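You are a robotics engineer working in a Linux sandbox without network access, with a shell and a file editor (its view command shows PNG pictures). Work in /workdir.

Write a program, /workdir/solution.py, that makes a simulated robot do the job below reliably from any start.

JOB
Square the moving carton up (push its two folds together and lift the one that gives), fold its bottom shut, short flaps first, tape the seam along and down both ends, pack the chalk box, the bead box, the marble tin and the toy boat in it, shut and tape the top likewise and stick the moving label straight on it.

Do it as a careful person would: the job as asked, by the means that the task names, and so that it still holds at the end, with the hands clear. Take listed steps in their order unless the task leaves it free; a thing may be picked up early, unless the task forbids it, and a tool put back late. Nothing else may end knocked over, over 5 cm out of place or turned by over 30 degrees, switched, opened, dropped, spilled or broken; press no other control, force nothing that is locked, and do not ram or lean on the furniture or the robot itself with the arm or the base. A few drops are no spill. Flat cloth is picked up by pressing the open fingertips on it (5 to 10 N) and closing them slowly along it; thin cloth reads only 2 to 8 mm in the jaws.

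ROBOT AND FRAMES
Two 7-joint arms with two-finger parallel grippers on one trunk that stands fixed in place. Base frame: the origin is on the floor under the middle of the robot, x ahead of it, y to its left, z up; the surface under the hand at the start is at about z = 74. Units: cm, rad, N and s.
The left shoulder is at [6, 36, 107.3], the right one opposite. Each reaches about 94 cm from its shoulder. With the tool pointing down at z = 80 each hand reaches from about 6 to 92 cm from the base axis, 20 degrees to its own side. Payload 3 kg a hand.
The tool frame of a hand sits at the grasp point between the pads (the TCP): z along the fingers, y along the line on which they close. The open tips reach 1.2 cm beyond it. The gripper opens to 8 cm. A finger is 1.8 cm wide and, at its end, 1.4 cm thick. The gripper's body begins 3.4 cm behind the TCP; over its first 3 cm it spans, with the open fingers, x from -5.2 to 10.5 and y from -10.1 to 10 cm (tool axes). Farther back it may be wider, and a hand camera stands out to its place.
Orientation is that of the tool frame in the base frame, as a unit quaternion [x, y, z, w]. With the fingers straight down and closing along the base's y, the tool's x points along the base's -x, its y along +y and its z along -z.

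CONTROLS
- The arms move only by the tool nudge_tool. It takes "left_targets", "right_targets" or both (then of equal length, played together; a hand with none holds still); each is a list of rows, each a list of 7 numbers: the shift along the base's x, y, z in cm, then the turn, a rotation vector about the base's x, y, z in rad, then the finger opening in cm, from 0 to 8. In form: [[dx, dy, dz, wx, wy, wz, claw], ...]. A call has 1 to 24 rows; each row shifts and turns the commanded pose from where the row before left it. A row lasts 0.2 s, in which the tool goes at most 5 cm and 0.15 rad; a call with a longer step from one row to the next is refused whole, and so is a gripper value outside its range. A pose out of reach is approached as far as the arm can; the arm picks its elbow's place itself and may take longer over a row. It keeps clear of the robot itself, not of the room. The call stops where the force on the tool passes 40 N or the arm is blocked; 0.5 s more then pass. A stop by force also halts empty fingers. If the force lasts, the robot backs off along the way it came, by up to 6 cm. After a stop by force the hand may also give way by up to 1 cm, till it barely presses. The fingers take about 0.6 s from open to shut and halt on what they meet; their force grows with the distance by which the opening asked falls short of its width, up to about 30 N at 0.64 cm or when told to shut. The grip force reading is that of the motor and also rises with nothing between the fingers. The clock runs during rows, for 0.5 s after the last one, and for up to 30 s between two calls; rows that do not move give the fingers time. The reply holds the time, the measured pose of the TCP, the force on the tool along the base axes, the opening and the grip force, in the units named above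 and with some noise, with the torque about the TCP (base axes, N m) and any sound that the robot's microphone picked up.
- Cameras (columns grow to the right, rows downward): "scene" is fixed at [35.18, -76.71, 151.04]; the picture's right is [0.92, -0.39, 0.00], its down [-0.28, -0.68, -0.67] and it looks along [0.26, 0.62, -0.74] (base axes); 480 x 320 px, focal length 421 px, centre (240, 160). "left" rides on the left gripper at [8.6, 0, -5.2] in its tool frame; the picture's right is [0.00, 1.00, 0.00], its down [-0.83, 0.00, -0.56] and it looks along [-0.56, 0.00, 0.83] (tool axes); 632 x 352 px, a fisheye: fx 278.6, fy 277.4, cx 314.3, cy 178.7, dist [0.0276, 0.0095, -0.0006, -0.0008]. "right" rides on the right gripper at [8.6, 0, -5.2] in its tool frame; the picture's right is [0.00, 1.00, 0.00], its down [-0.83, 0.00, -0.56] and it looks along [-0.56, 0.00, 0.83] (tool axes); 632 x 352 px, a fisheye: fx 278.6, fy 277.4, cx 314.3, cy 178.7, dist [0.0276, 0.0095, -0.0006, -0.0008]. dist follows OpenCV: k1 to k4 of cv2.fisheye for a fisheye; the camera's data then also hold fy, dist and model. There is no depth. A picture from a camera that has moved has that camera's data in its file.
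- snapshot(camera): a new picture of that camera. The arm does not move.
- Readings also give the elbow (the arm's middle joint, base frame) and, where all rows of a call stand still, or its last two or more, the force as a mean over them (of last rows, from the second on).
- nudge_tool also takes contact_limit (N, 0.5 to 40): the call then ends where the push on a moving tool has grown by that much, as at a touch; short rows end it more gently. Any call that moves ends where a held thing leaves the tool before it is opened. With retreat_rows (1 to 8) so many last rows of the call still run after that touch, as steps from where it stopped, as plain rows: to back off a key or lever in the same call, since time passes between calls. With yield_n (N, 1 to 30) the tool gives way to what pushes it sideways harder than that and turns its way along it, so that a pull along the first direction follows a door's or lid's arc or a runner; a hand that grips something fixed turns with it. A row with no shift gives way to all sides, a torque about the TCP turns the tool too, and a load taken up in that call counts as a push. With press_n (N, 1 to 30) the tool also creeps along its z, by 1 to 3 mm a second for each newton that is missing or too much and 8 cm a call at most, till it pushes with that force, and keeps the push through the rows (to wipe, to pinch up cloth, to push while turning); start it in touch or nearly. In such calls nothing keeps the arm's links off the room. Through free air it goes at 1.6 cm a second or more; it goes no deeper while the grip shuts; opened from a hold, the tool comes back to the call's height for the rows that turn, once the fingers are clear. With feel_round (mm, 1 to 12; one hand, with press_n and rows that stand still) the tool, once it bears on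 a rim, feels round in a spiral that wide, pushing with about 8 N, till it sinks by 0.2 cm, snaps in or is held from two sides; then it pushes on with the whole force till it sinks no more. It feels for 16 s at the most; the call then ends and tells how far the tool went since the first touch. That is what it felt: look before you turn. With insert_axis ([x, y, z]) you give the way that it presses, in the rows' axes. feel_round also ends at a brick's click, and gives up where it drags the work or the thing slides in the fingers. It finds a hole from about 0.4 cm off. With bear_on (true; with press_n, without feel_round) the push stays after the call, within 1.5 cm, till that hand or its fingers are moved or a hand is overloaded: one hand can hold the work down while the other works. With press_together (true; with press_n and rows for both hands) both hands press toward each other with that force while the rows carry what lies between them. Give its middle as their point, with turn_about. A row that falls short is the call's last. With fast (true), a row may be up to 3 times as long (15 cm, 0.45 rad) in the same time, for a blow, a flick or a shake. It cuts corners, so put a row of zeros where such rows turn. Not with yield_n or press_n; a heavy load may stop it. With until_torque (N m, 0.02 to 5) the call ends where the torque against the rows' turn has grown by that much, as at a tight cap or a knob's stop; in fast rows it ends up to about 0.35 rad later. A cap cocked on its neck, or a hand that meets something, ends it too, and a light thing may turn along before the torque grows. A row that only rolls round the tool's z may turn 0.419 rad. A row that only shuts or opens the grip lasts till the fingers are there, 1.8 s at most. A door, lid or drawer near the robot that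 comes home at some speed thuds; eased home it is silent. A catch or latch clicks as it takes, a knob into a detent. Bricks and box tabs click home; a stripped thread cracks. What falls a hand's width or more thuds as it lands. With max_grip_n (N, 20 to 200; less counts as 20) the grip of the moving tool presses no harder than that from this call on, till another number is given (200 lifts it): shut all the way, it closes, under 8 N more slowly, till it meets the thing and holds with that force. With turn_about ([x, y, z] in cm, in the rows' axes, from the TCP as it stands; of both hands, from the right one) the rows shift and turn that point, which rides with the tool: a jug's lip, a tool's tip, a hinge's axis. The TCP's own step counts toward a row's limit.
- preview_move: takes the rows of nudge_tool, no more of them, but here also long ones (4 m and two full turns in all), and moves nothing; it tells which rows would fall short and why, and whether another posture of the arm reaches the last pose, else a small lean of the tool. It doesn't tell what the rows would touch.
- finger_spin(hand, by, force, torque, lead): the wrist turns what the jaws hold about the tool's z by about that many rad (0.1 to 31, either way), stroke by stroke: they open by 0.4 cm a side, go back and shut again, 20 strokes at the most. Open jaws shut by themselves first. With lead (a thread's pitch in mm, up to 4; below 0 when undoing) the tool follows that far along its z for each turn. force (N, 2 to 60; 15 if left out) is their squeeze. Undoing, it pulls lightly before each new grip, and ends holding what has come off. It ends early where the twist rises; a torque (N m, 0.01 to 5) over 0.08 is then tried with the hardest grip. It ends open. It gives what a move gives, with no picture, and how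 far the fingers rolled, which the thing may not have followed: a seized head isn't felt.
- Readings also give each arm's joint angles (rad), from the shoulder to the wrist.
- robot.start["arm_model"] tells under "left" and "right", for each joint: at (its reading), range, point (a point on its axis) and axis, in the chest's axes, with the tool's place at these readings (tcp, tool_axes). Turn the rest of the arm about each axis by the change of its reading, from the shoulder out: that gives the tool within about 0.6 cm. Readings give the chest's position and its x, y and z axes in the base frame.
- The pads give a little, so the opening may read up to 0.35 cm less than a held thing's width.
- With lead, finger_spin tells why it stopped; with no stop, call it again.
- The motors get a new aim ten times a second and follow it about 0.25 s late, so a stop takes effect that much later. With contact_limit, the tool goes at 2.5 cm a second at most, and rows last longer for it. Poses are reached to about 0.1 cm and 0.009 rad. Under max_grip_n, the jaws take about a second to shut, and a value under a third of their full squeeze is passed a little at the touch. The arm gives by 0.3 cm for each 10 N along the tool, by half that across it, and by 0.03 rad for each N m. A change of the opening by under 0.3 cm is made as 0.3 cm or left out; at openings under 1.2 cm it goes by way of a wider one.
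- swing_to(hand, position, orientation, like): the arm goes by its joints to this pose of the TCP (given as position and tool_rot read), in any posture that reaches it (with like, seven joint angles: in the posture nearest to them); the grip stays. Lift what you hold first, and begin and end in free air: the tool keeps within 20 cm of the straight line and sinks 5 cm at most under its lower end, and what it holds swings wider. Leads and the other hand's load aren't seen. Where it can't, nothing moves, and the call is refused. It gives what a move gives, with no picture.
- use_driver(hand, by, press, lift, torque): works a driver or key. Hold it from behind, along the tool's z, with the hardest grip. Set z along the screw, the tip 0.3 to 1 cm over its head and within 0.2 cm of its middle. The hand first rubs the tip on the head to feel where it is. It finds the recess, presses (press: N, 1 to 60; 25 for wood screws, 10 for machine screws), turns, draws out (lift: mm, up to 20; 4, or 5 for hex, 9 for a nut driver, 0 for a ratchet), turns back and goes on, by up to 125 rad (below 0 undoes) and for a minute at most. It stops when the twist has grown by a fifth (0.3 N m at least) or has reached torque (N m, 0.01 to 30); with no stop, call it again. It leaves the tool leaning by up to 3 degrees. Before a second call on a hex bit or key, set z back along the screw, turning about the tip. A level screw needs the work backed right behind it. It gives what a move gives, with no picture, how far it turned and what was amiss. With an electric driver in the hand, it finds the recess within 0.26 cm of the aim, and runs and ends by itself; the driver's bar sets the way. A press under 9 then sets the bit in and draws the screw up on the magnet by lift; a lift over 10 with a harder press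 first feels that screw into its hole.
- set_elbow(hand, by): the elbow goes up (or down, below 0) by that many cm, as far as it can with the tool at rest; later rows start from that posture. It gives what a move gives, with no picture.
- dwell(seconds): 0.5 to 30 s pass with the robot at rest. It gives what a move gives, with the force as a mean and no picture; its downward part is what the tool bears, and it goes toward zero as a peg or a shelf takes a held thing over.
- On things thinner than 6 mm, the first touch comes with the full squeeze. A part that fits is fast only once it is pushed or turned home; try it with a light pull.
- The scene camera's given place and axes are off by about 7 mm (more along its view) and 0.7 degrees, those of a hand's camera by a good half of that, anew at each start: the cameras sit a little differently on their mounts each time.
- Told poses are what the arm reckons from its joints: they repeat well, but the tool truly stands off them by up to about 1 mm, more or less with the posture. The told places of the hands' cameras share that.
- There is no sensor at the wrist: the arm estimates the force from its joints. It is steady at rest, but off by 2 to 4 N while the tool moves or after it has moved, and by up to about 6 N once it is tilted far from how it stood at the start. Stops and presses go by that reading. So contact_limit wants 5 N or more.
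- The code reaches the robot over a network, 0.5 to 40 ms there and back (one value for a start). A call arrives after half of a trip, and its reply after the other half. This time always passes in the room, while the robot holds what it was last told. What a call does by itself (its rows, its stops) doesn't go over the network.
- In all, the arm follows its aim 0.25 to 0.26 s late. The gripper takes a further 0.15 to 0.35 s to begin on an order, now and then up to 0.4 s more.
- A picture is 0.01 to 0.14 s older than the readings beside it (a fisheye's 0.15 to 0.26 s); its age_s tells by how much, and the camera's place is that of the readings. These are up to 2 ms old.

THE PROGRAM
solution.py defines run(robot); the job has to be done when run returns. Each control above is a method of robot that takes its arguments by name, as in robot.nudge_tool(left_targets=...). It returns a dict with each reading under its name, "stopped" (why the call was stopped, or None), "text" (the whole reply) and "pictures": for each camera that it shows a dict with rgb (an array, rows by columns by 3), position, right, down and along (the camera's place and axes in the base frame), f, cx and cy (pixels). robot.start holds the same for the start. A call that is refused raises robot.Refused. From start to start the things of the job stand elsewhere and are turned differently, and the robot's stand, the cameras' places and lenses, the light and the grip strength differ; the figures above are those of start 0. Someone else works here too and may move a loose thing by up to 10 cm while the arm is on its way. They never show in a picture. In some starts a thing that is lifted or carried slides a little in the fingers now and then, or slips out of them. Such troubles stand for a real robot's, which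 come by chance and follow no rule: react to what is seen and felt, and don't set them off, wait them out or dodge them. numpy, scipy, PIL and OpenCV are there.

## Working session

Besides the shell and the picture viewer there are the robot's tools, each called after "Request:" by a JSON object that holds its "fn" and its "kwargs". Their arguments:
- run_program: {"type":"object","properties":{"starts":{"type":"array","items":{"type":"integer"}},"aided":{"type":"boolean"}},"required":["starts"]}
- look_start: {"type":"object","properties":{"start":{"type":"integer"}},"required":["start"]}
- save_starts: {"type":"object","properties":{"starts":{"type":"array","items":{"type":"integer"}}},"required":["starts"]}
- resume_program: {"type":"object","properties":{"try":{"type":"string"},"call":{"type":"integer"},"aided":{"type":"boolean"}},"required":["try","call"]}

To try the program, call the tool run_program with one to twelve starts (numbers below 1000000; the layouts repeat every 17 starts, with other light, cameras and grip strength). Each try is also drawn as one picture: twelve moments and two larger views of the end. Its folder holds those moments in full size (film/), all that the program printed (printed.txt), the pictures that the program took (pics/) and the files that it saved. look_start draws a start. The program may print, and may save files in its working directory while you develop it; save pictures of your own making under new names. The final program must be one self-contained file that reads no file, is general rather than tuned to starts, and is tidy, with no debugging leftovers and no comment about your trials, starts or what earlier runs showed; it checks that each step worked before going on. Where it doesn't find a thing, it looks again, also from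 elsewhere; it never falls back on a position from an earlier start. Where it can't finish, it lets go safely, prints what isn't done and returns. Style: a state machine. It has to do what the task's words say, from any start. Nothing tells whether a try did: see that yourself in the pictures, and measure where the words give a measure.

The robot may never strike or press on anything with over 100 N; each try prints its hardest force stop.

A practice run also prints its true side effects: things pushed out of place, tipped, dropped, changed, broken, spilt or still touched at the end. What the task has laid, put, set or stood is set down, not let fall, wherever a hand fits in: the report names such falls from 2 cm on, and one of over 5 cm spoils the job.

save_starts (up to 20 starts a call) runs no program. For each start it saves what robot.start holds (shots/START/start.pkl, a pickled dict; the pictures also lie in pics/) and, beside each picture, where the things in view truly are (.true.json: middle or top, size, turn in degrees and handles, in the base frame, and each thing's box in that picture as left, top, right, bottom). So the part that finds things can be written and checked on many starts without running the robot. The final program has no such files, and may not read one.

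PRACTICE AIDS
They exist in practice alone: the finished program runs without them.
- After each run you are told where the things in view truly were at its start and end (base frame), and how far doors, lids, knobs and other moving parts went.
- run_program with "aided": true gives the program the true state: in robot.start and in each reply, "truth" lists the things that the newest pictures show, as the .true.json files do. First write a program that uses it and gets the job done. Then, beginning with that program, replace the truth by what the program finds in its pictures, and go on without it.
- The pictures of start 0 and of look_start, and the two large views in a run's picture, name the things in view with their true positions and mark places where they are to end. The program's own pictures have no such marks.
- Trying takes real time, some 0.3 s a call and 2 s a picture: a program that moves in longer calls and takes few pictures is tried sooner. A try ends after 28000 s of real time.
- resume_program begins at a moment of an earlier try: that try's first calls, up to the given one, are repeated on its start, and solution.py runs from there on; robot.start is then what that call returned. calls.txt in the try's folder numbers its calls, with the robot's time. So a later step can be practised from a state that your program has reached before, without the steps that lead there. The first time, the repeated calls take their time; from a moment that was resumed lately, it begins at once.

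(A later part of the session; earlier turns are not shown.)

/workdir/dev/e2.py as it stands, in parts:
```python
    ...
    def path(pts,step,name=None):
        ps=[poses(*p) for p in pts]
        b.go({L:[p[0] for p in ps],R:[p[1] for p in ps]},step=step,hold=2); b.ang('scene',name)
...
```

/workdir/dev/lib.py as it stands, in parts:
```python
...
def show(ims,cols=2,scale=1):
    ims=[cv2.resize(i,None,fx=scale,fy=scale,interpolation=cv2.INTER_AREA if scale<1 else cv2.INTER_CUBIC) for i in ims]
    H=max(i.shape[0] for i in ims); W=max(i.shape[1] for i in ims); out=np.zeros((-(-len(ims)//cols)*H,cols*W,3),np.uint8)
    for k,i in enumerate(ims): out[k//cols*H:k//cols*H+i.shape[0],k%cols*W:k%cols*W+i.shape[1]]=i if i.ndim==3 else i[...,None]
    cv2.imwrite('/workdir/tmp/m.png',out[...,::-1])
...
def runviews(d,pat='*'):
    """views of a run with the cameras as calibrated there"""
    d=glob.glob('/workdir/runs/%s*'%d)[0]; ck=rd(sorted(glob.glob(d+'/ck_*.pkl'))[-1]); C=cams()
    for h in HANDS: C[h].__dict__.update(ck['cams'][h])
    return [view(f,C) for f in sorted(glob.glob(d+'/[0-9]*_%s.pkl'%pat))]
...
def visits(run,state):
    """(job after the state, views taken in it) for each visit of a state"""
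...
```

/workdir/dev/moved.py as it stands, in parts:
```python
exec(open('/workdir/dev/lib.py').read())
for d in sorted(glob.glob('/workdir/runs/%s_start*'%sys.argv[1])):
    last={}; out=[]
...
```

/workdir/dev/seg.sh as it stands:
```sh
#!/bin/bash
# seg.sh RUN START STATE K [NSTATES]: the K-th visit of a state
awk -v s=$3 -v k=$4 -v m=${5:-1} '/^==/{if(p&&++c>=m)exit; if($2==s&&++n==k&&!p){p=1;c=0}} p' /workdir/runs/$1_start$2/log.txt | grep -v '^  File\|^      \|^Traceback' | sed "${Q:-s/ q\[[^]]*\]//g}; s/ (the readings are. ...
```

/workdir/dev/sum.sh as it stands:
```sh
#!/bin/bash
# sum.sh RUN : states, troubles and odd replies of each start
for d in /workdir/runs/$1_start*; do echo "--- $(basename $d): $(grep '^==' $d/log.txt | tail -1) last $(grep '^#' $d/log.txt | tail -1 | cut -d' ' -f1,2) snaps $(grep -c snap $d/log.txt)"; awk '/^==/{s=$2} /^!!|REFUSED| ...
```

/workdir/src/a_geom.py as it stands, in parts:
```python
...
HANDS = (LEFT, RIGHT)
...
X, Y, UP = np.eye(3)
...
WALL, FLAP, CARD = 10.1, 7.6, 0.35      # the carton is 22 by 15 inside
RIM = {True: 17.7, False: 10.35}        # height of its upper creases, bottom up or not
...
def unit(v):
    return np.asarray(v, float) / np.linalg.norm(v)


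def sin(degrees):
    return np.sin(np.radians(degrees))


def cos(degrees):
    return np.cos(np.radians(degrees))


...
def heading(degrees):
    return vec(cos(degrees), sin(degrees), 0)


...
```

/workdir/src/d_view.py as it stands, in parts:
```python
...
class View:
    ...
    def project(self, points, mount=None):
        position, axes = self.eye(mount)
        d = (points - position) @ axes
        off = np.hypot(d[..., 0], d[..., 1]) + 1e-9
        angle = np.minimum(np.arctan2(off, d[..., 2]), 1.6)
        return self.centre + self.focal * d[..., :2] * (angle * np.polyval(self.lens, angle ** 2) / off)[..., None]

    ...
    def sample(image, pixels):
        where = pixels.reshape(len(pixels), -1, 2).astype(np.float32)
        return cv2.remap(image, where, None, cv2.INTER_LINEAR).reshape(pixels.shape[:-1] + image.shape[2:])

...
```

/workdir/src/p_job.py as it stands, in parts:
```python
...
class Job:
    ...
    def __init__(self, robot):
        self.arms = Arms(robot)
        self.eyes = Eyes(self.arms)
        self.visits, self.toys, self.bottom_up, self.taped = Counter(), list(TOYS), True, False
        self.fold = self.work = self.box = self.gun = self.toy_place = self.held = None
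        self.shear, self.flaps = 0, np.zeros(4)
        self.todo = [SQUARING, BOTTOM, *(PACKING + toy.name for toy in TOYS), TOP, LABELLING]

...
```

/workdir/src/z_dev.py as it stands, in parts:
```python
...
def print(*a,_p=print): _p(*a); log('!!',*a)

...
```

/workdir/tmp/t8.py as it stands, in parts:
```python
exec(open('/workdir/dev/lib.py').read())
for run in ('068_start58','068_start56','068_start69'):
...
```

```bash
cd /workdir; cp solution.py tmp/sol_069.py; rm -rf tmp/src_069; cp -r src tmp/src_069; W=170 dev/sum.sh 069 8; python3 dev/strips.py 069 | cut -c1-200
```

```text
--- 069_start72: == check_label 538 712s last #541 714s snaps 2
  pack_toy: #326 429s L[53.6 2.8 79.5] F[0.8 -1.8 1.8] o4.8 stopped in row 14 (left hand): the force on the tool changed by as much as was asked; the commanded pose now l
  pack_toy: #351 459s L[61.0 -7.1 79.7] F[1.5 -1.2 2.1] o5.3 stopped in row 13 (left hand): the force on the tool changed by as much as was asked; the commanded pose now 
  press_label: #527 preview left hand would fall short: row 3 (row 3: the arm would meet the other arm; short by 1.0 cm and 0.0 rad; no clear posture reaches the last pos
  check_label: #540 preview right hand would fall short: row 1 (row 1: the arm would meet the other arm; short by 1.0 cm and 0.0 rad; no clear posture reaches the last po
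--- 069_start73: == check_label 529 698s last #532 700s snaps 5
  pack_toy: #340 442s L[59.6 -15.4 79.8] F[-0.1 0.0 0.9] o5.3 stopped in row 14 (left hand): the force on the tool changed by as much as was asked; the commanded pose now
  press_label: #518 preview left hand would fall short: row 3 (row 3: the arm would meet the other arm; short by 0.7 cm and 0.0 rad; no clear posture reaches the last pos
  check_label: #531 preview right hand would fall short: row 1 (row 1: the arm would meet the other arm; short by 0.9 cm and 0.0 rad; no clear posture reaches the last po
--- 069_start75: == check_label 536 722s last #539 724s snaps 2
  return_gun: REFUSED swing_to it found no way there; nothing moved
  pack_toy: #371 489s L[58.3 -8.0 79.4] F[0.2 0.8 1.6] o3.9 stopped in row 14 (left hand): the force on the tool changed by as much as was asked; the commanded pose now l
  return_gun: #473 preview right hand would fall short: row 2 (row 2: the arm would meet the robot's body; short by 21.6 cm and 0.0 rad; another posture of the arm reache
  return_gun: REFUSED swing_to it found no way there; nothing moved
  press_label: #525 preview left hand would fall short: row 3 (row 3: the arm would meet the other arm; short by 0.7 cm and 0.0 rad; no clear posture reaches the last pos
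  check_label: #538 preview right hand would fall short: row 1 (row 1: the arm would meet the other arm; short by 0.9 cm and 0.0 rad; no clear posture reaches the last po
--- 069_start76: == check_label 580 754s last #583 756s snaps 2
  aim_gun: !! In aim_gun: the right arm cannot follow the seam
  take_toy: #303 preview left hand would fall short: row 3, 4 (row 3: joint 7 at its end; short by 20.0 cm and 1.239 rad; another posture of the arm reaches the last pose
  take_toy: #307 preview left hand would fall short: row 3, 4 (row 3: joint 7 at its end; short by 20.0 cm and 1.239 rad; another posture of the arm reaches the last pose
  take_toy: #311 404s L[83.8 19.6 79.1] F[2.3 1.5 3.4] o7.4 stopped in row 9 (left hand): the force on the tool changed by as much as was asked; the commanded pose now li
  take_toy: !! In take_toy: a move ended early (stopped in row 9 (left hand): the force on the tool changed by as much as was asked; the commanded pose now lies on the ro
  pack_toy: #387 496s L[64.2 -13.9 79.7] F[0.7 1.4 2.7] o5.3 stopped in row 13 (left hand): the force on the tool changed by as much as was asked; the commanded pose now 
  press_label: #569 preview left hand would fall short: row 3 (row 3: the arm would meet the other arm; short by 0.5 cm and 0.0 rad; no clear posture reaches the last pos
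  check_label: #582 preview right hand would fall short: row 1 (row 1: the arm would meet the other arm; short by 0.7 cm and 0.0 rad; no clear posture reaches the last po
--- 069_start79: == check_label 583 768s last #586 770s snaps 2
  open_up: #63 79s L[52.7 2.1 76.2] F[-0.5 1.6 0.8] o5.0 R[52.6 -24.9 87.8] F[-0.3 -1.7 -0.8] o5.0 stopped in row 5 (left hand): the force on the tool passed its limit at
  open_up: !! In open_up: a move ended early (stopped in row 5 (left hand): the force on the tool passed its limit at 40 N
  pack_toy: #394 510s L[59.8 -15.0 79.8] F[0.2 -1.1 -0.5] o5.2 stopped in row 14 (left hand): the force on the tool changed by as much as was asked; the commanded pose no
  press_label: #572 preview left hand would fall short: row 3 (row 3: the arm would meet the other arm; short by 0.9 cm and 0.0 rad; no clear posture reaches the last pos
  check_label: #585 preview right hand would fall short: row 1 (row 1: the arm would meet the other arm; short by 0.9 cm and 0.0 rad; no clear posture reaches the last po
--- 069_start80: == check_label 539 705s last #542 706s snaps 2
  pack_toy: #345 449s L[60.4 -14.4 79.8] F[-0.4 -0.7 3.0] o5.2 stopped in row 14 (left hand): the force on the tool changed by as much as was asked; the commanded pose no
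  return_gun: #480 628s R[57.5 -34.7 78.3] F[0.2 0.1 0.6] o2.2 stopped in row 7 (right hand): the force on the tool changed by as much as was asked; the commanded pose no
  press_label: #528 preview left hand would fall short: row 3 (row 3: the arm would meet the other arm; short by 1.0 cm and 0.0 rad; no clear posture reaches the last pos
  check_label: #541 preview right hand would fall short: row 1 (row 1: the arm would meet the other arm; short by 1.2 cm and 0.0 rad; no clear posture reaches the last po
--- 069_start81: == check_label 558 749s last #561 752s snaps 3
  pack_toy: #356 474s L[60.6 -9.6 79.8] F[-0.9 -0.2 3.6] o5.3 stopped in row 14 (left hand): the force on the tool changed by as much as was asked; the commanded pose now
  take_toy: !! In take_toy: the toy boat is no longer where it was
  press_label: #547 preview left hand would fall short: row 3 (row 3: the arm would meet the other arm; short by 0.9 cm and 0.0 rad; no clear posture reaches the last pos
  check_label: #560 preview right hand would fall short: row 1 (row 1: the arm would meet the other arm; short by 1.0 cm and 0.0 rad; no clear posture reaches the last po
--- 069_start83: == check_label 550 706s last #558 713s snaps 3
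  turn_over: #221 289s L[49.8 5.3 87.0] F[-1.2 -1.5 -1.1] o8.0 R[66.3 -17.4 85.7] F[-2.0 -0.5 0.5] o8.0 left hand out of reach: row 1 (row 1: joint 6 at its end; short by
  turn_over: !! In turn_over: a move ended early (out of reach)
  pack_toy: #338 431s L[53.3 -2.2 79.3] F[0.4 0.6 1.6] o4.8 stopped in row 14 (left hand): the force on the tool changed by as much as was asked; the commanded pose now l
  press_label: #539 preview left hand would fall short: row 3 (row 3: the arm would meet the other arm; short by 1.0 cm and 0.0 rad; no clear posture reaches the last pos
  check_label: #551 preview right hand would fall short: row 1 (row 1: the arm would meet the other arm; short by 1.0 cm and 0.0 rad; no clear posture reaches the last po
--- 069_start84: == check_label 534 708s last #537 710s snaps 2
  check_open: #228 preview right hand would fall short: row 1 (row 1: the arm is stretched; short by 5.5 cm and 2.147 rad; another posture of the arm reaches the last pos
  pack_toy: #344 449s L[61.3 -2.0 79.9] F[3.0 -2.2 0.7] o5.3 stopped in row 14 (left hand): the force on the tool changed by as much as was asked; the commanded pose now 
  pack_toy: #369 478s L[58.2 3.6 78.9] F[0.4 -1.7 0.1] o3.9 stopped in row 14 (left hand): the force on the tool changed by as much as was asked; the commanded pose now l
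  press_label: #523 preview left hand would fall short: row 3 (row 3: the arm would meet the other arm; short by 0.7 cm and 0.0 rad; no clear posture reaches the last pos
  check_label: #536 preview right hand would fall short: row 1 (row 1: the arm would meet the other arm; short by 0.9 cm and 0.0 rad; no clear posture reaches the last po
--- 069_start86: == check_label 534 702s last #537 704s snaps 2
  return_gun: #194 262s R[68.4 -43.1 78.1] F[1.7 -0.2 -0.3] o2.2 stopped in row 8 (right hand): the force on the tool changed by as much as was asked; the commanded pose 
  take_toy: REFUSED nudge_tool what was held has slipped out
  take_toy: !! In take_toy: what was held has slipped out
  pack_toy: #325 424s L[60.0 -6.0 79.4] F[-1.6 0.7 2.0] o4.9 stopped in row 13 (left hand): the force on the tool changed by as much as was asked; the commanded pose now 
  return_gun: #477 626s R[69.3 -43.0 78.0] F[-0.8 -1.7 -2.6] o2.2 stopped in row 8 (right hand): the force on the tool changed by as much as was asked; the commanded pose
  press_label: #523 preview left hand would fall short: row 3 (row 3: the arm would meet the other arm; short by 0.9 cm and 0.0 rad; no clear posture reaches the last pos
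  check_label: #536 preview right hand would fall short: row 1 (row 1: the arm would meet the other arm; short by 0.7 cm and 0.0 rad; no clear posture reaches the last po
069_start72 z99 first 6: 2 5r 7 1r | top . . rrr | far -1/-0 0/-0 -0/-1 -0/-1 4/-0 5/0r 5/1r 6/0 6/-0r 3/2S 0/1 | d [ 0.2 -0.1  0.3]
069_start72 z91 first 6: 2 3r 6 -1r | top . . rr | far 0/-1 0/-0 -0/-1 0/-1 5/1r 4/-1r 3/1 6/1 5/1r 2/3S -2/1 | d [ 0.1 -0.2  0.1]
069_start73 z98 first 4: -0 3 5r 0r | top . . rr | far -0/0 -0/0 -0/-0 3/-0 4/-0r 5/0r 3/1 5/0 4/0r 4/1S -0/-2 | d [ 0.4 -0.1  0.4]
069_start73 z91 first 9: 5 5 6r 5Sr | top r . rrr | far -0/-0 0/-0 0/0 3/0 5/1r 6/1r 4/0r 3/1Sr 4/1S -1/-0 | d [ 0.1 -0.5  0. ]
069_start75 z98 first 6: 2 4r 7 -1r | top . . rr | far 0/-1 1/0 -0/1 0/-0 2/0 4/-0r 4/0r 4/1 5/1 5/0r 5/1S -3/0 | d [ 0.2 -0.2  1.1]
069_start75 z91 first 7: 2 4r 6 -1r | top . . rr | far 0/-0 1/-1 0/-1 1/-1 5/-1r 3/2r 7/2 4/2 5/1r 4/2S -2/-0 | d [0.1 0.  0.2]
069_start76 z99 first 9: 5 6 6 2r | top . . rr | far 0/1 1/0 1/1 3/1 6/0r 4/1r 6/3 5/1 5/1r 5/1S 0/1 | d [ 0.3 -0.1  0. ]
069_start76 z91 first 6: 1 4 6r 0r | top r . rr | far 0/-0 1/0 -1/1 1/0 4/1r 3/1r 5/0 6/1r 4/1 2/0SSr 0/0 | d [ 0.1 -0.1  0. ]
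069_start79 z98 first 6: 3 5r 8 1r | top . r rr | far -0/0 -0/1 -0/1 -0/1 3/1 5/1r 4/0r 6/1 6/1 6/1r 5/1S -0/-1 | d [0.2 0.  1.1]
069_start79 z91 first 6: 3 4 7 -1r | top . . rrr | far -0/0 -0/0 0/-0 0/-0 4/0 4/-0r 4/-1 6/-1 6/1r 5/-1S -1/-0 | d [-0.2 -0.2  1.1]
069_start80 z99 first 8: 4r 5 6 -2r | top . . rrr | far -0/-1 -0/-1 -1/-0 -0/-1 1/-1 4/0r 6/1 6/2r 6/3 4/1r 7/-1S 0/-2 | d [ 0.2 -0.1  0.9]
069_start80 z91 first 8: 3r 5 7 -3r | top . . rr | far 0/0 2/1 0/1 1/2 3/0 4/1 3/2r 6/2 5/2 6/1r 6/0S 2/-2 | d [ 0.5  0.  -0.6]
069_start81 z99 first 5: 1 4r 6 -2r | top . r rrr | far 0/0 -0/0 0/0 2/0 5/0r 3/1r 4/-0 5/2 5/0r 4/-1S -1/0 | d [ 0.3 -0.3  1.7]
069_start81 z91 first 6: 3 5r 6 -1r | top . r rr | far 0/0 -0/0 -0/0 -0/0 3/0 5/1r 5/2r 4/1r 5/1 5/2Sr 4/1S -0/0 | d [ 0.2 -0.2  0.7]
069_start83 z98 first 6: 2 5r 6 -0r | top . . rrr | far -1/0 -0/-0 -1/-1 0/-1 3/-1r 5/-1 5/0r 5/1 6/0r 5/0S -0/-2 | d [ 0.4 -0.4  1.3]
069_start83 z91 first 7: 2 4r 6 1r | top . r rr | far 0/0 -0/0 0/-0 1/-0 4/0r 3/1r 6/2 5/1r 7/1Sr 5/0S -1/-0 | d [-0.1 -0.6  0.3]
069_start84 z99 first 6: 2 4r 6 0r | top . . rr | far 0/-0 1/1 1/2 1/2 3/2r 5/2 4/2r 5/3 5/3 4/2r 5/2S -0/1 | d [ 0.4 -0.1  0.9]
069_start84 z91 first 7: 4 5r 7 1r | top r . rr | far -0/-0 -1/1 -1/0 -1/0 0/1 3/2r 6/1 5/1r 5/1r 6/-1 6/1SSr -1/-2 | d [ 0.6  0.3 -0.3]
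069_start86 z99 first 5: 1 4r 5 -1r | top . r rr | far 1/-0 1/-1 1/-1 1/-1 3/-1 6/-1r 4/-1r 5/-2 5/-0 3/-1 6/-1 5/0r 4/2S -1/-0 | d [ 1.2 -0.4  5.7]
069_start86 z91 first 5: 0 3 6r -1r | top . r rrr | far 0/0 1/-0 0/-0 3/-0 5/0r 5/1r 5/2 6/1r 5/1S -1/-0 | d [ 0.4  0.  -0.4]
```

```bash
cd /workdir; cat > dev/ends.py <<'E'
"""ends.py RUN state : the carton as both cameras last saw it in a state, cropped"""
exec(open('/workdir/dev/lib.py').read())
run,state=sys.argv[1:3]; ims=[]
for d in sorted(glob.glob('runs/%s_start*'%run)):
    vs=list(visits(os.path.basename(d),state))
    k=int(sys.argv[3]) if len(sys.argv)>3 else -1
    if not vs: continue
    j,views=vs[k]; rim=RIM[j.before['bottom_up']]+CARD; row=[]
    L,R=[[v for v in views if v.hand==h][0] for h in HANDS]; res=12; B=j.box
    def patch(v,P): return v.sample(v.raw,v.project(P))
    b=np.arange(8.5,-8.5,-1/res)[:,None,None]
    z=np.arange(-7,0,1/res)[None,:,None]; a=np.arange(-11.35,11.35,1/res)[None,:,None]
    row=[patch(R,B(-11.35,0,rim)+b*B.b+z*UP),patch(R,B(0,0,rim)+b*B.b+a[:,:a.shape[1]//2]*B.a),patch(L,B(0,0,rim)+b*B.b+a[:,a.shape[1]//2:]*B.a),patch(L,B(11.35,0,rim)+b*B.b+z[:,::-1]*UP)]
    im=np.concatenate(row,1).astype(np.float32); im=np.clip(im*150/np.median(im[...,0]),0,255).astype(np.uint8); cv2.putText(im,d[-2:],(2,14),0,.5,(255,0,0),2); ims.append(im)
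show(ims,3,1)
E
python3 dev/ends.py 069 check_label
```

```text
(no output)
```

View /workdir/tmp/m.png

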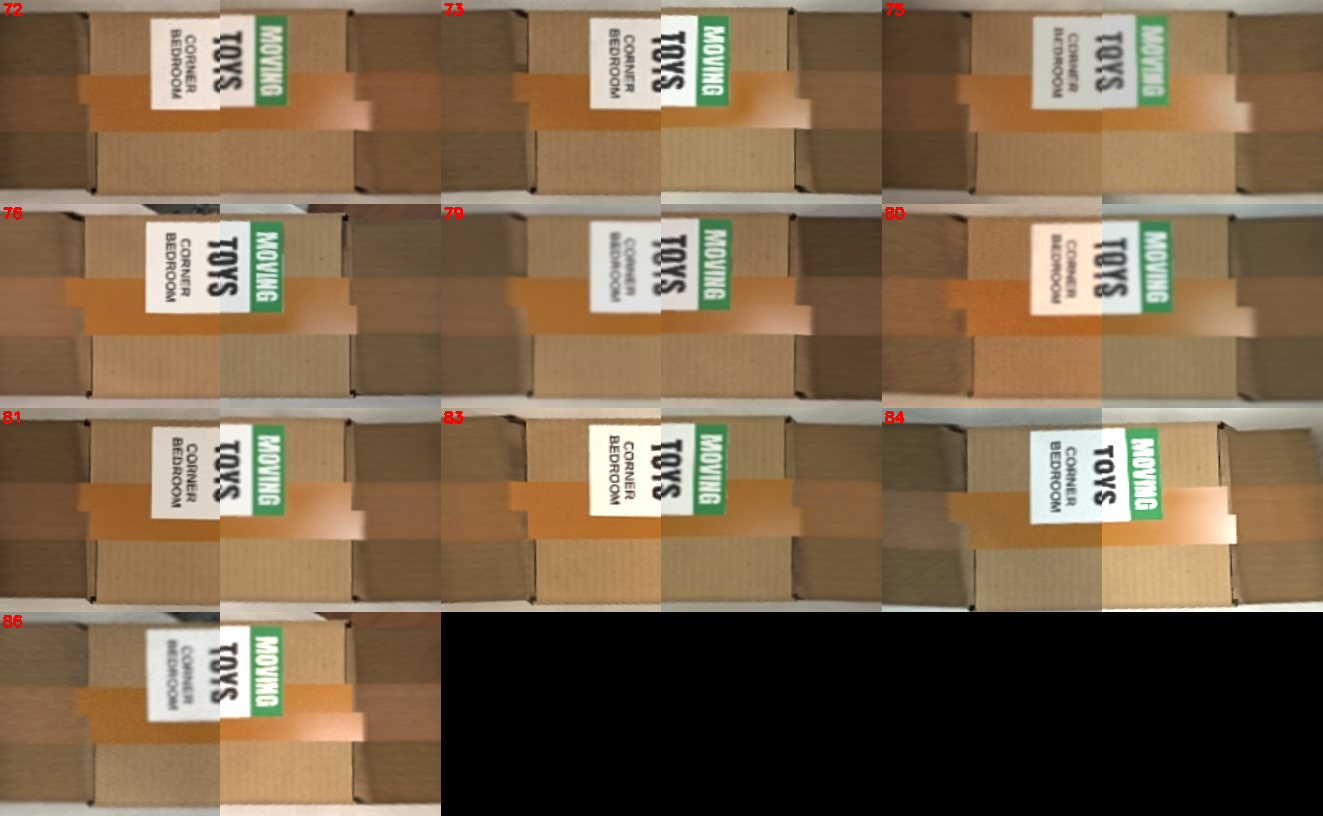

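```bash
cd /workdir; ls runs/069_start73/film; grep -n "snap" runs/069_start73/log.txt runs/069_start8[134]/log.txt runs/069_start76/log.txt | sed 's/ q\[[^]]*\]//g' | cut -c1-170; python3 - <<'E'
import cv2,glob
for f in sorted(glob.glob('runs/069_start73/film/*'))[-3:]: print(f,cv2.imread(f).shape if f.endswith(('png','jpg')) else '')
print(cv2.imread('runs/069_start73/film.png').shape)
E
```

```text
00_0s.png
01_35s.png
02_61s.png
03_96s.png
04_122s.png
05_177s.png
06_224s.png
07_312s.png
08_385s.png
09_529s.png
10_620s.png
11_700s.png
runs/069_start73/log.txt:207:#191 252s R[45.9 7.0 105.9] F[-2.9 4.2 -1.2] o2.2 heard: snap
runs/069_start73/log.txt:490:#434 556s R[72.1 -33.5 91.2] F[3.4 -3.9 -3.7] o2.2 heard: snap, rip
runs/069_start73/log.txt:495:#439 562s R[72.8 -34.6 93.4] F[3.4 -3.6 -4.9] o2.5 heard: snap, rip
runs/069_start73/log.txt:517:#461 600s R[40.8 16.1 87.5] F[-1.9 3.4 -1.1] o2.2 heard: snap, rip
runs/069_start73/log.txt:518:#462 603s R[47.0 6.4 98.5] F[-2.8 4.2 -0.4] o2.2 heard: snap
runs/069_start81/log.txt:217:#202 271s R[46.5 10.7 106.0] F[-1.6 4.2 -5.4] o2.2 heard: snap
runs/069_start81/log.txt:551:#492 652s R[40.5 20.3 87.5] F[-1.8 5.7 -2.7] o2.2 heard: snap, rip
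runs/069_start81/log.txt:552:#493 655s R[47.3 10.7 98.6] F[-1.9 4.1 -3.5] o2.2 heard: snap
runs/069_start83/log.txt:208:#191 254s R[46.9 9.0 105.8] F[-2.7 4.5 -0.4] o2.2 heard: snap
runs/069_start83/log.txt:541:#484 613s R[41.2 17.6 87.4] F[-3.7 7.1 -0.3] o2.2 heard: snap, rip
runs/069_start83/log.txt:542:#485 617s R[47.4 8.0 98.4] F[-2.9 5.6 -1.4] o2.2 heard: snap
runs/069_start84/log.txt:195:#179 235s R[45.4 16.6 106.2] F[-6.7 4.5 -2.5] o2.2 heard: snap
runs/069_start84/log.txt:526:#469 613s R[45.0 16.7 98.5] F[-7.4 5.9 -2.8] o2.2 heard: snap, rip, snap
runs/069_start76/log.txt:244:#215 278s R[51.2 8.9 105.9] F[-1.9 3.6 -2.0] o2.2 heard: snap
runs/069_start76/log.txt:589:#515 662s R[52.8 7.4 98.2] F[-0.7 1.9 -2.4] o2.2 heard: snap, rip, snap
runs/069_start73/film/09_529s.png (400, 640, 3)
runs/069_start73/film/10_620s.png (400, 640, 3)
runs/069_start73/film/11_700s.png (400, 640, 3)
(1000, 1280, 3)
```

View /workdir/runs/069_start73/film.png

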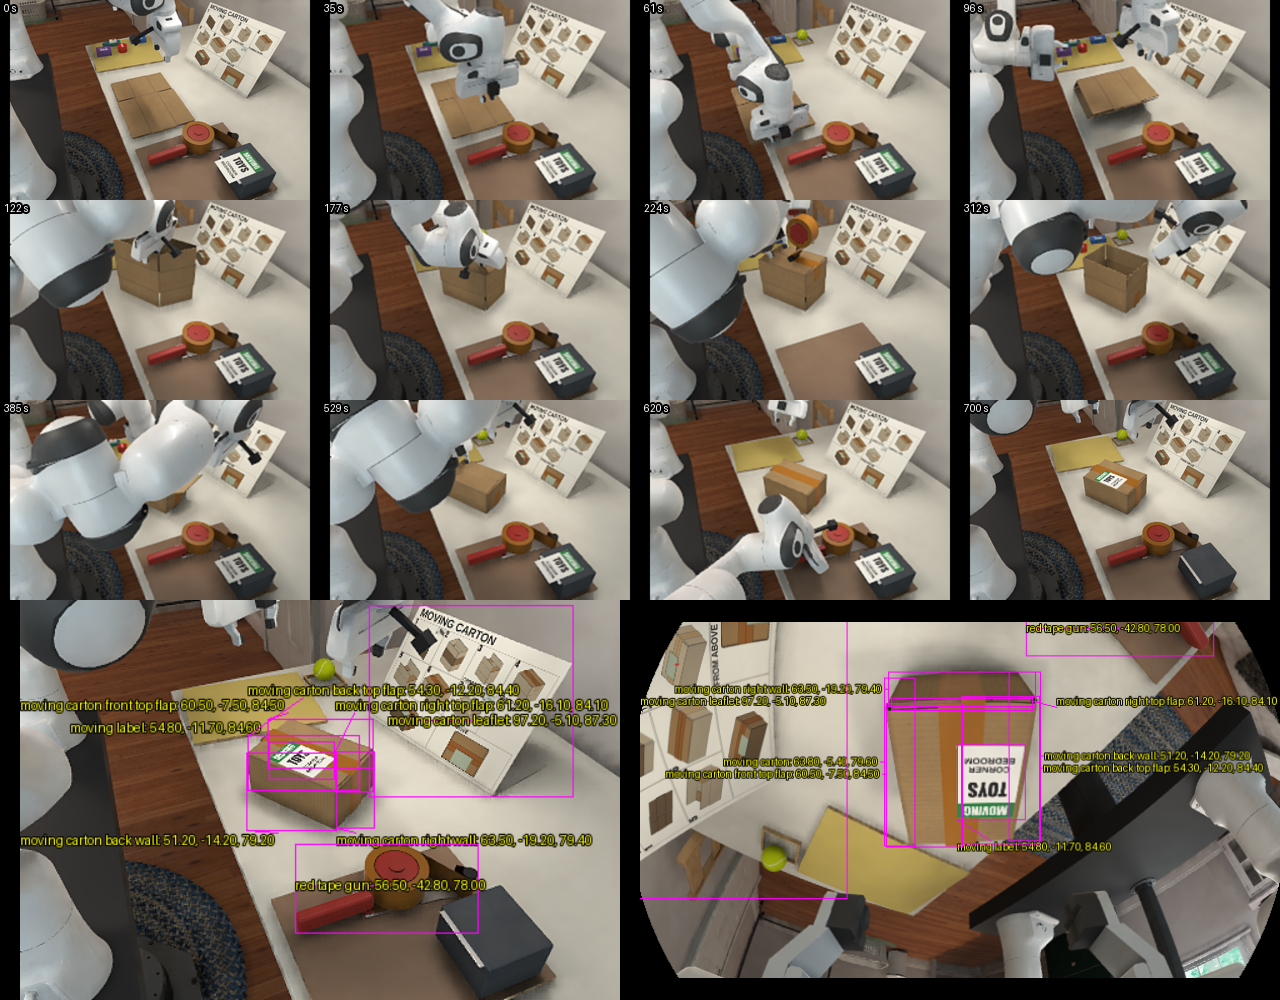

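```bash
cd /workdir; cat dev/strips.py; W=150 dev/seg.sh 069 73 aim_gun 2 2 | cut -c1-120
```

```text
import sys,re,glob,numpy as np
for d in sorted(sum([glob.glob('/workdir/runs/%s*'%r) for r in sys.argv[1:]],[])):
    txt=open(d+'/log.txt').read().split('\n== '); yaw=None
    for i,seg in enumerate(txt):
        fits=re.findall(r'fit \[([^\]]*)\]',seg)
        if seg.startswith('hold_shut') and fits: b0=np.array(fits[-1].split(),float)
        if not seg.startswith('tape '): continue
        rows=[]
        for l in seg.split('\n'):
            m=re.match(r'#\d+ \d+s( sw)? R\[([^\]]*)\] F\[([^\]]*)\] o([\d.]+)',l)
            if m: rows.append((bool(m[1]),np.array(m[2].split(),float),np.array(m[3].split(),float),float(m[4]),'S'*l.count('snap')+'r'*l.count('rip')))
            elif ' L[' in l: rows.append(None)
        a=np.array([np.cos(np.radians(b0[2])),np.sin(np.radians(b0[2])),0])
        sw=[k for k,r in enumerate(rows) if r and r[0]]; L=[k for k,r in enumerate(rows) if r is None]
        first=rows[:sw[0]]; f0=np.median([r[2] for r in first[:3]],0); top=rows[sw[-1]+1:L[0]]; far=rows[L[2]+1:L[3]]; f1=np.mean([rows[L[1]-1][2],far[0][2]],0)
        nx=[s for s in txt[i:] if s.startswith('check_seam')]; b1=np.array(re.findall(r'fit \[([^\]]*)\]',nx[0])[-1].split(),float) if nx else b0
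        print(d[-11:],'z%.0f'%first[0][1][2],'first %d:'%(len(first)-1),' '.join('%.0f%s'%(-(r[2]-f0)@a,r[4]) for r in first[-4:]),'| top',' '.join(r[4] or '.' for r in top[-3:]),'| far',' '.join('%.0f/%.0f%s'%((r[2]-f1)@a,(r[2]-f1)[2],r[4]) for r in far),'| d',np.round(b1[:3]-b0[:3],1))
== aim_gun 425 543s
#426 546s sw R[61.1 -42.9 112.9] F[0.7 0.5 -4.1] o2.2 
#427 548s sw R[74.5 -37.3 102.9] F[0.7 0.8 -4.0] o2.2 
   fit [0.1 -0.3 1.2] 0.55
   gun err centre [0.2 0.2 0.1] handle [0.1 0.0 0.1]
#429 550s R[72.6 -34.3 91.1] F[1.0 0.7 -5.5] o2.2 
== tape 429 550s
#430 551s R[72.5 -34.1 91.1] F[1.3 0.4 -5.0] o2.2 
#431 552s R[72.4 -34.0 91.2] F[1.1 0.4 -5.0] o2.2 
#432 553s R[72.3 -33.7 91.1] F[2.2 -1.1 -5.0] o2.2 
#433 554s R[72.2 -33.6 91.2] F[2.9 -3.3 -4.5] o2.2 heard: rip
#434 556s R[72.1 -33.5 91.2] F[3.4 -3.9 -3.7] o2.2 heard: snap, rip
#435 557s R[72.0 -33.3 91.2] F[3.1 -3.3 -3.7] o2.2 
#436 558s R[71.8 -33.1 91.1] F[3.4 -3.9 -3.3] o2.3 
#437 559s R[71.7 -32.9 91.2] F[3.1 -4.3 -3.5] o2.4 
#438 560s R[71.6 -32.8 91.1] F[3.9 -4.8 -3.4] o2.4 heard: rip
#439 562s R[72.8 -34.6 93.4] F[3.4 -3.6 -4.9] o2.5 heard: snap, rip
#440 564s sw R[71.8 -33.1 97.4] F[1.8 -0.7 -3.5] o2.4 
#441 565s sw R[70.1 -30.2 100.8] F[0.8 0.8 -4.2] o2.2 
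#442 567s sw R[68.0 -27.0 103.5] F[1.3 -0.6 -4.2] o2.2 
#443 568s sw R[65.6 -23.2 105.2] F[0.6 1.5 -3.7] o2.2 
#444 569s sw R[63.0 -19.1 106.2] F[-0.5 1.0 -2.6] o2.2 
#445 570s R[63.0 -19.1 105.9] F[-0.7 0.9 -2.3] o2.2 
#446 572s R[63.0 -19.1 105.8] F[-0.1 0.4 3.4] o2.2 heard: rip
#447 573s R[63.0 -19.1 105.7] F[0.5 0.2 8.7] o2.2 
#448 576s R[57.5 -10.3 105.8] F[0.9 0.6 10.3] o2.2 heard: rip, rip, rip
#449 579s L[62.0 3.3 89.2] F[2.0 0.8 -0.7] o6.0 
#450 584s R[48.9 3.2 105.2] F[0.1 0.2 5.2] o2.2 heard: rip, rip, rip
#451 587s R[40.3 16.9 90.9] F[0.5 1.5 -1.6] o2.2 
#452 588s L[59.5 -0.7 87.2] F[1.4 0.2 0.4] o6.0 
#453 590s L[59.6 -0.6 86.0] F[2.6 3.9 8.7] o6.0 
#454 592s R[40.4 16.8 90.8] F[0.3 1.1 -1.9] o2.2 
#455 593s R[40.5 16.5 90.9] F[0.7 1.7 -1.8] o2.2 
#456 594s R[40.7 16.4 90.9] F[0.3 1.3 -1.6] o2.2 
#457 595s R[40.6 16.2 90.9] F[-1.5 4.1 -1.3] o2.2 
#458 596s R[40.7 16.1 90.9] F[-2.9 5.7 -0.9] o2.2 heard: rip
#459 597s R[40.7 16.1 89.7] F[-2.9 5.8 -1.1] o2.2 heard: rip
#460 599s R[40.7 16.1 88.5] F[-2.5 4.4 -1.5] o2.2 heard: rip
#461 600s R[40.8 16.1 87.5] F[-1.9 3.4 -1.1] o2.2 heard: snap, rip
#462 603s R[47.0 6.4 98.5] F[-2.8 4.2 -0.4] o2.2 heard: snap
#463 606s R[43.0 12.5 99.1] F[0.6 -0.3 -2.2] o2.2 
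#464 608s L[63.2 18.1 96.1] F[1.1 0.8 -0.1] o6.0 R[43.1 12.5 111.2] F[0.3 1.0 -3.7] o2.2 
#465 610s R[57.1 -9.5 113.2] F[0.4 1.1 -2.8] o2.2 
```

```bash
cd /workdir; ls tmp/*.png | head -30; ls runs/069_start73/*check_open*png runs/069_start73/*spread*png runs/069_start73/*take_toy*png | head -20; python3 - <<'E'
exec(open('/workdir/dev/lib.py').read())
ims=[]
for s in (73,81,83,84,76,72):
    d='runs/069_start%d/film/'%s; fs=sorted(glob.glob(d+'*.png'))
    for f in (fs[7],fs[-1]):
        im=cv2.imread(f)[...,::-1]; x0=250; ims.append(im[90:260,230:460])
show(ims,4,1.6)
E
```

```text
tmp/a.png
tmp/b.png
tmp/lay.png
tmp/m.png
tmp/m1.png
tmp/m2.png
tmp/s0_left.png
tmp/s0_right.png
tmp/s0_scene.png
runs/069_start73/107_check_open_l.png
runs/069_start73/108_check_open_r.png
runs/069_start73/121_check_open_l.png
runs/069_start73/122_check_open_r.png
runs/069_start73/238_check_open_l.png
runs/069_start73/239_check_open_r.png
runs/069_start73/249_spread_l.png
runs/069_start73/250_spread_r.png
runs/069_start73/256_check_open_l.png
runs/069_start73/257_check_open_r.png
runs/069_start73/262_spread_l.png
runs/069_start73/263_spread_r.png
runs/069_start73/269_check_open_l.png
runs/069_start73/270_check_open_r.png
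runs/069_start73/274_take_toy_l.png
runs/069_start73/277_take_toy_l.png
runs/069_start73/280_take_toy_l.png
runs/069_start73/299_take_toy_l.png
runs/069_start73/302_take_toy_l.png
runs/069_start73/305_take_toy_l.png
```

View /workdir/tmp/m.png

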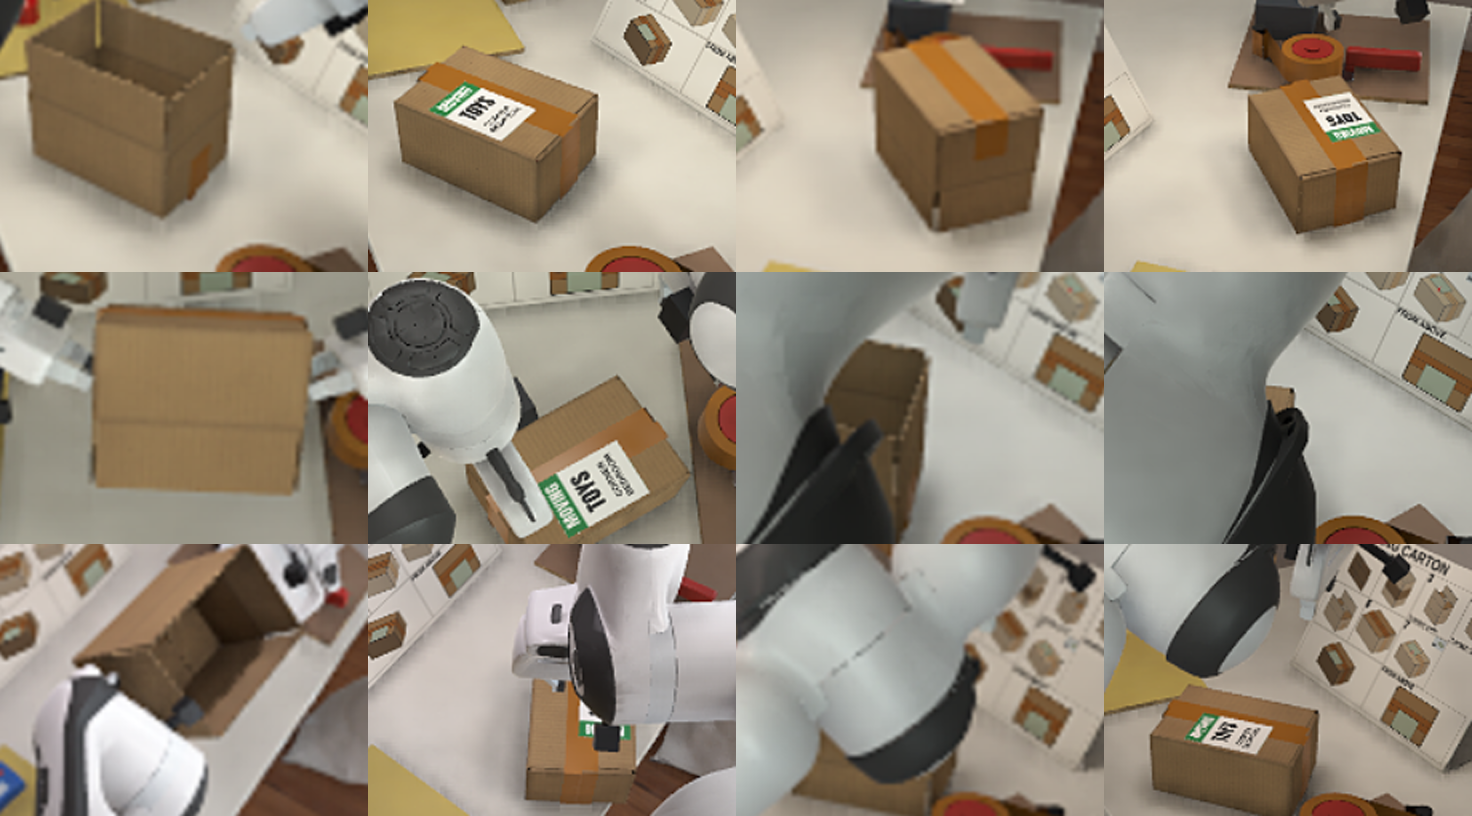

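```bash
cd /workdir; python3 - <<'E'
exec(open('/workdir/dev/lib.py').read())
best=[]
for run in ('069_start84','069_start72','069_start80','069_start81'):
  for v in runviews(run,'*_?'):
    t=v.truth.get('moving carton leaflet')
    if t:
        c=np.array(t['centre']); px=v.project(c); d=np.linalg.norm(c-v.position)
        if 100<px[0]<530 and 70<px[1]<250 and v.sample(v.free,px[None])[0]>.9: best.append((d,v,t))
best.sort(key=lambda b:b[0]); ims=[]
for d,v,t in best[:2]:
    print(d,v.file,t); c=np.array(t['centre']); r=heading(t['yaw']); n=heading(t['yaw']+90); up=unit(UP*cos(20)+n*sin(20))
    U,W=np.meshgrid(np.arange(-22,22,1/16),np.arange(16,-16,-1/16)); ims.append(v.sample(v.raw,v.project(c+U[...,None]*r+W[...,None]*up)))
show(ims,2,1)
E
```

```text
Traceback (most recent call last):
  File "<stdin>", line 13, in <module>
  File "<string>", line 36, in show
ValueError: max() iterable argument is empty
```

View /workdir/tmp/m.png

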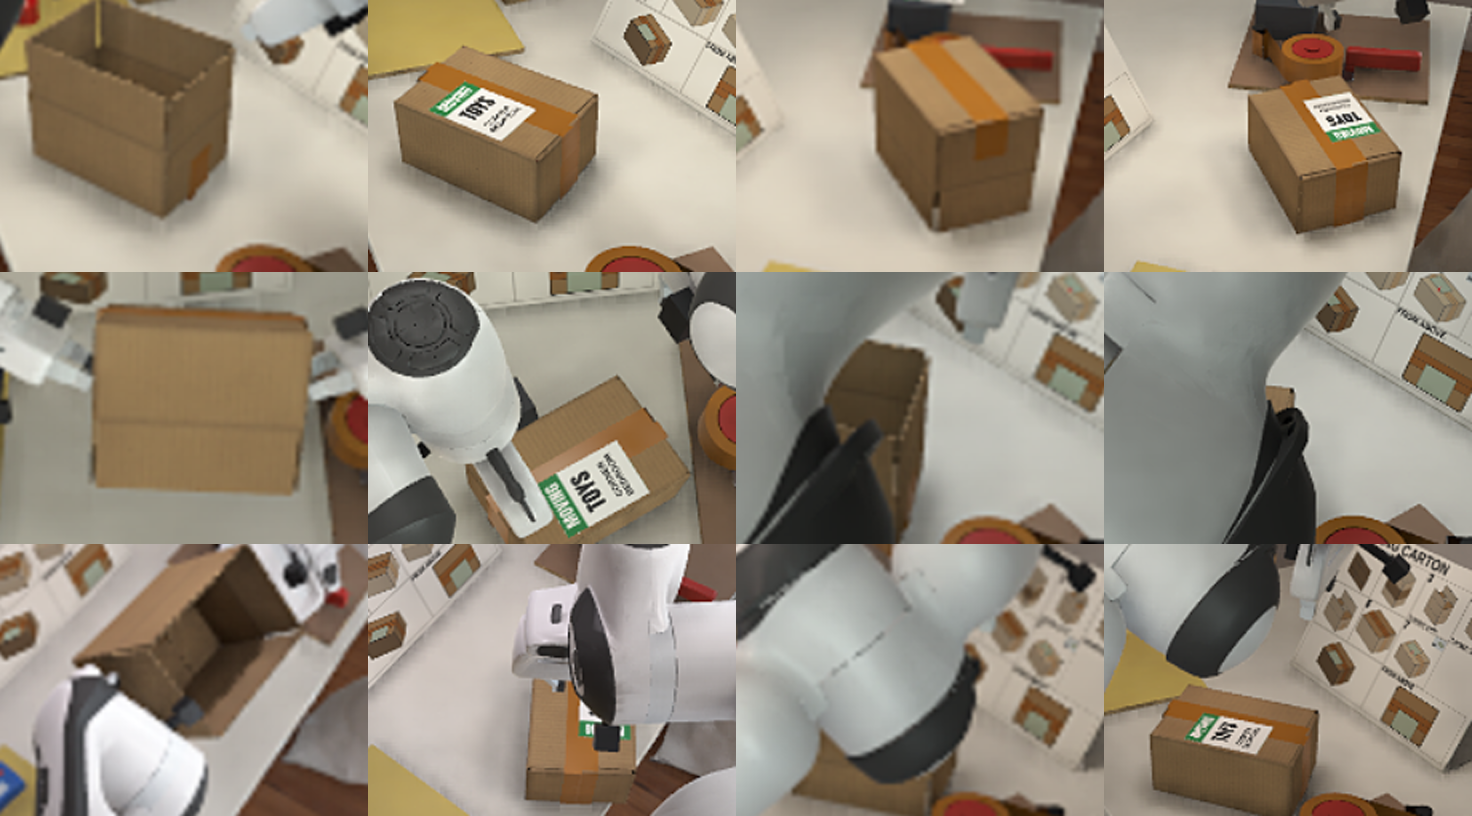

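```bash
cd /workdir; python3 - <<'E'
exec(open('/workdir/dev/lib.py').read())
best=[]
for run,c,yaw in (('069_start84',(100.7,11,87.3),-81),('069_start72',(95.7,3.7,87.3),-88),('069_start80',(93.3,.6,87.3),-94),('069_start75',(82.3,5.7,87.3),-92)):
  c=np.array(c); r=heading(yaw); n=heading(yaw+90); up=unit(UP*cos(20)+n*sin(20))
  for v in runviews(run,'*_?'):
        P=np.array([c+u*r+w*up for u in (-14,0,14) for w in (-10,0,10)]); px=v.project(P)
        if (v.sample(v.free,px)>.9).mean()>.85: best.append((-cv2.contourArea(cv2.convexHull(px.astype(np.float32))),v,c,r,up))
best.sort(key=lambda b:b[0]); ims=[]
for d,v,c,r,up in best[:1]+best[3:4]:
    print(d,v.file)
    U,W=np.meshgrid(np.arange(-22,22,1/17),np.arange(16,-16,-1/17)); ims.append(v.sample(v.raw,v.project(c+U[...,None]*r+W[...,None]*up)))
show(ims,2,1)
E
```

```text
-17450.75806984026 /workdir/runs/069_start80/224_turn_over_l.pkl
-16306.949782891446 /workdir/runs/069_start75/214_check_seam_r.pkl
```

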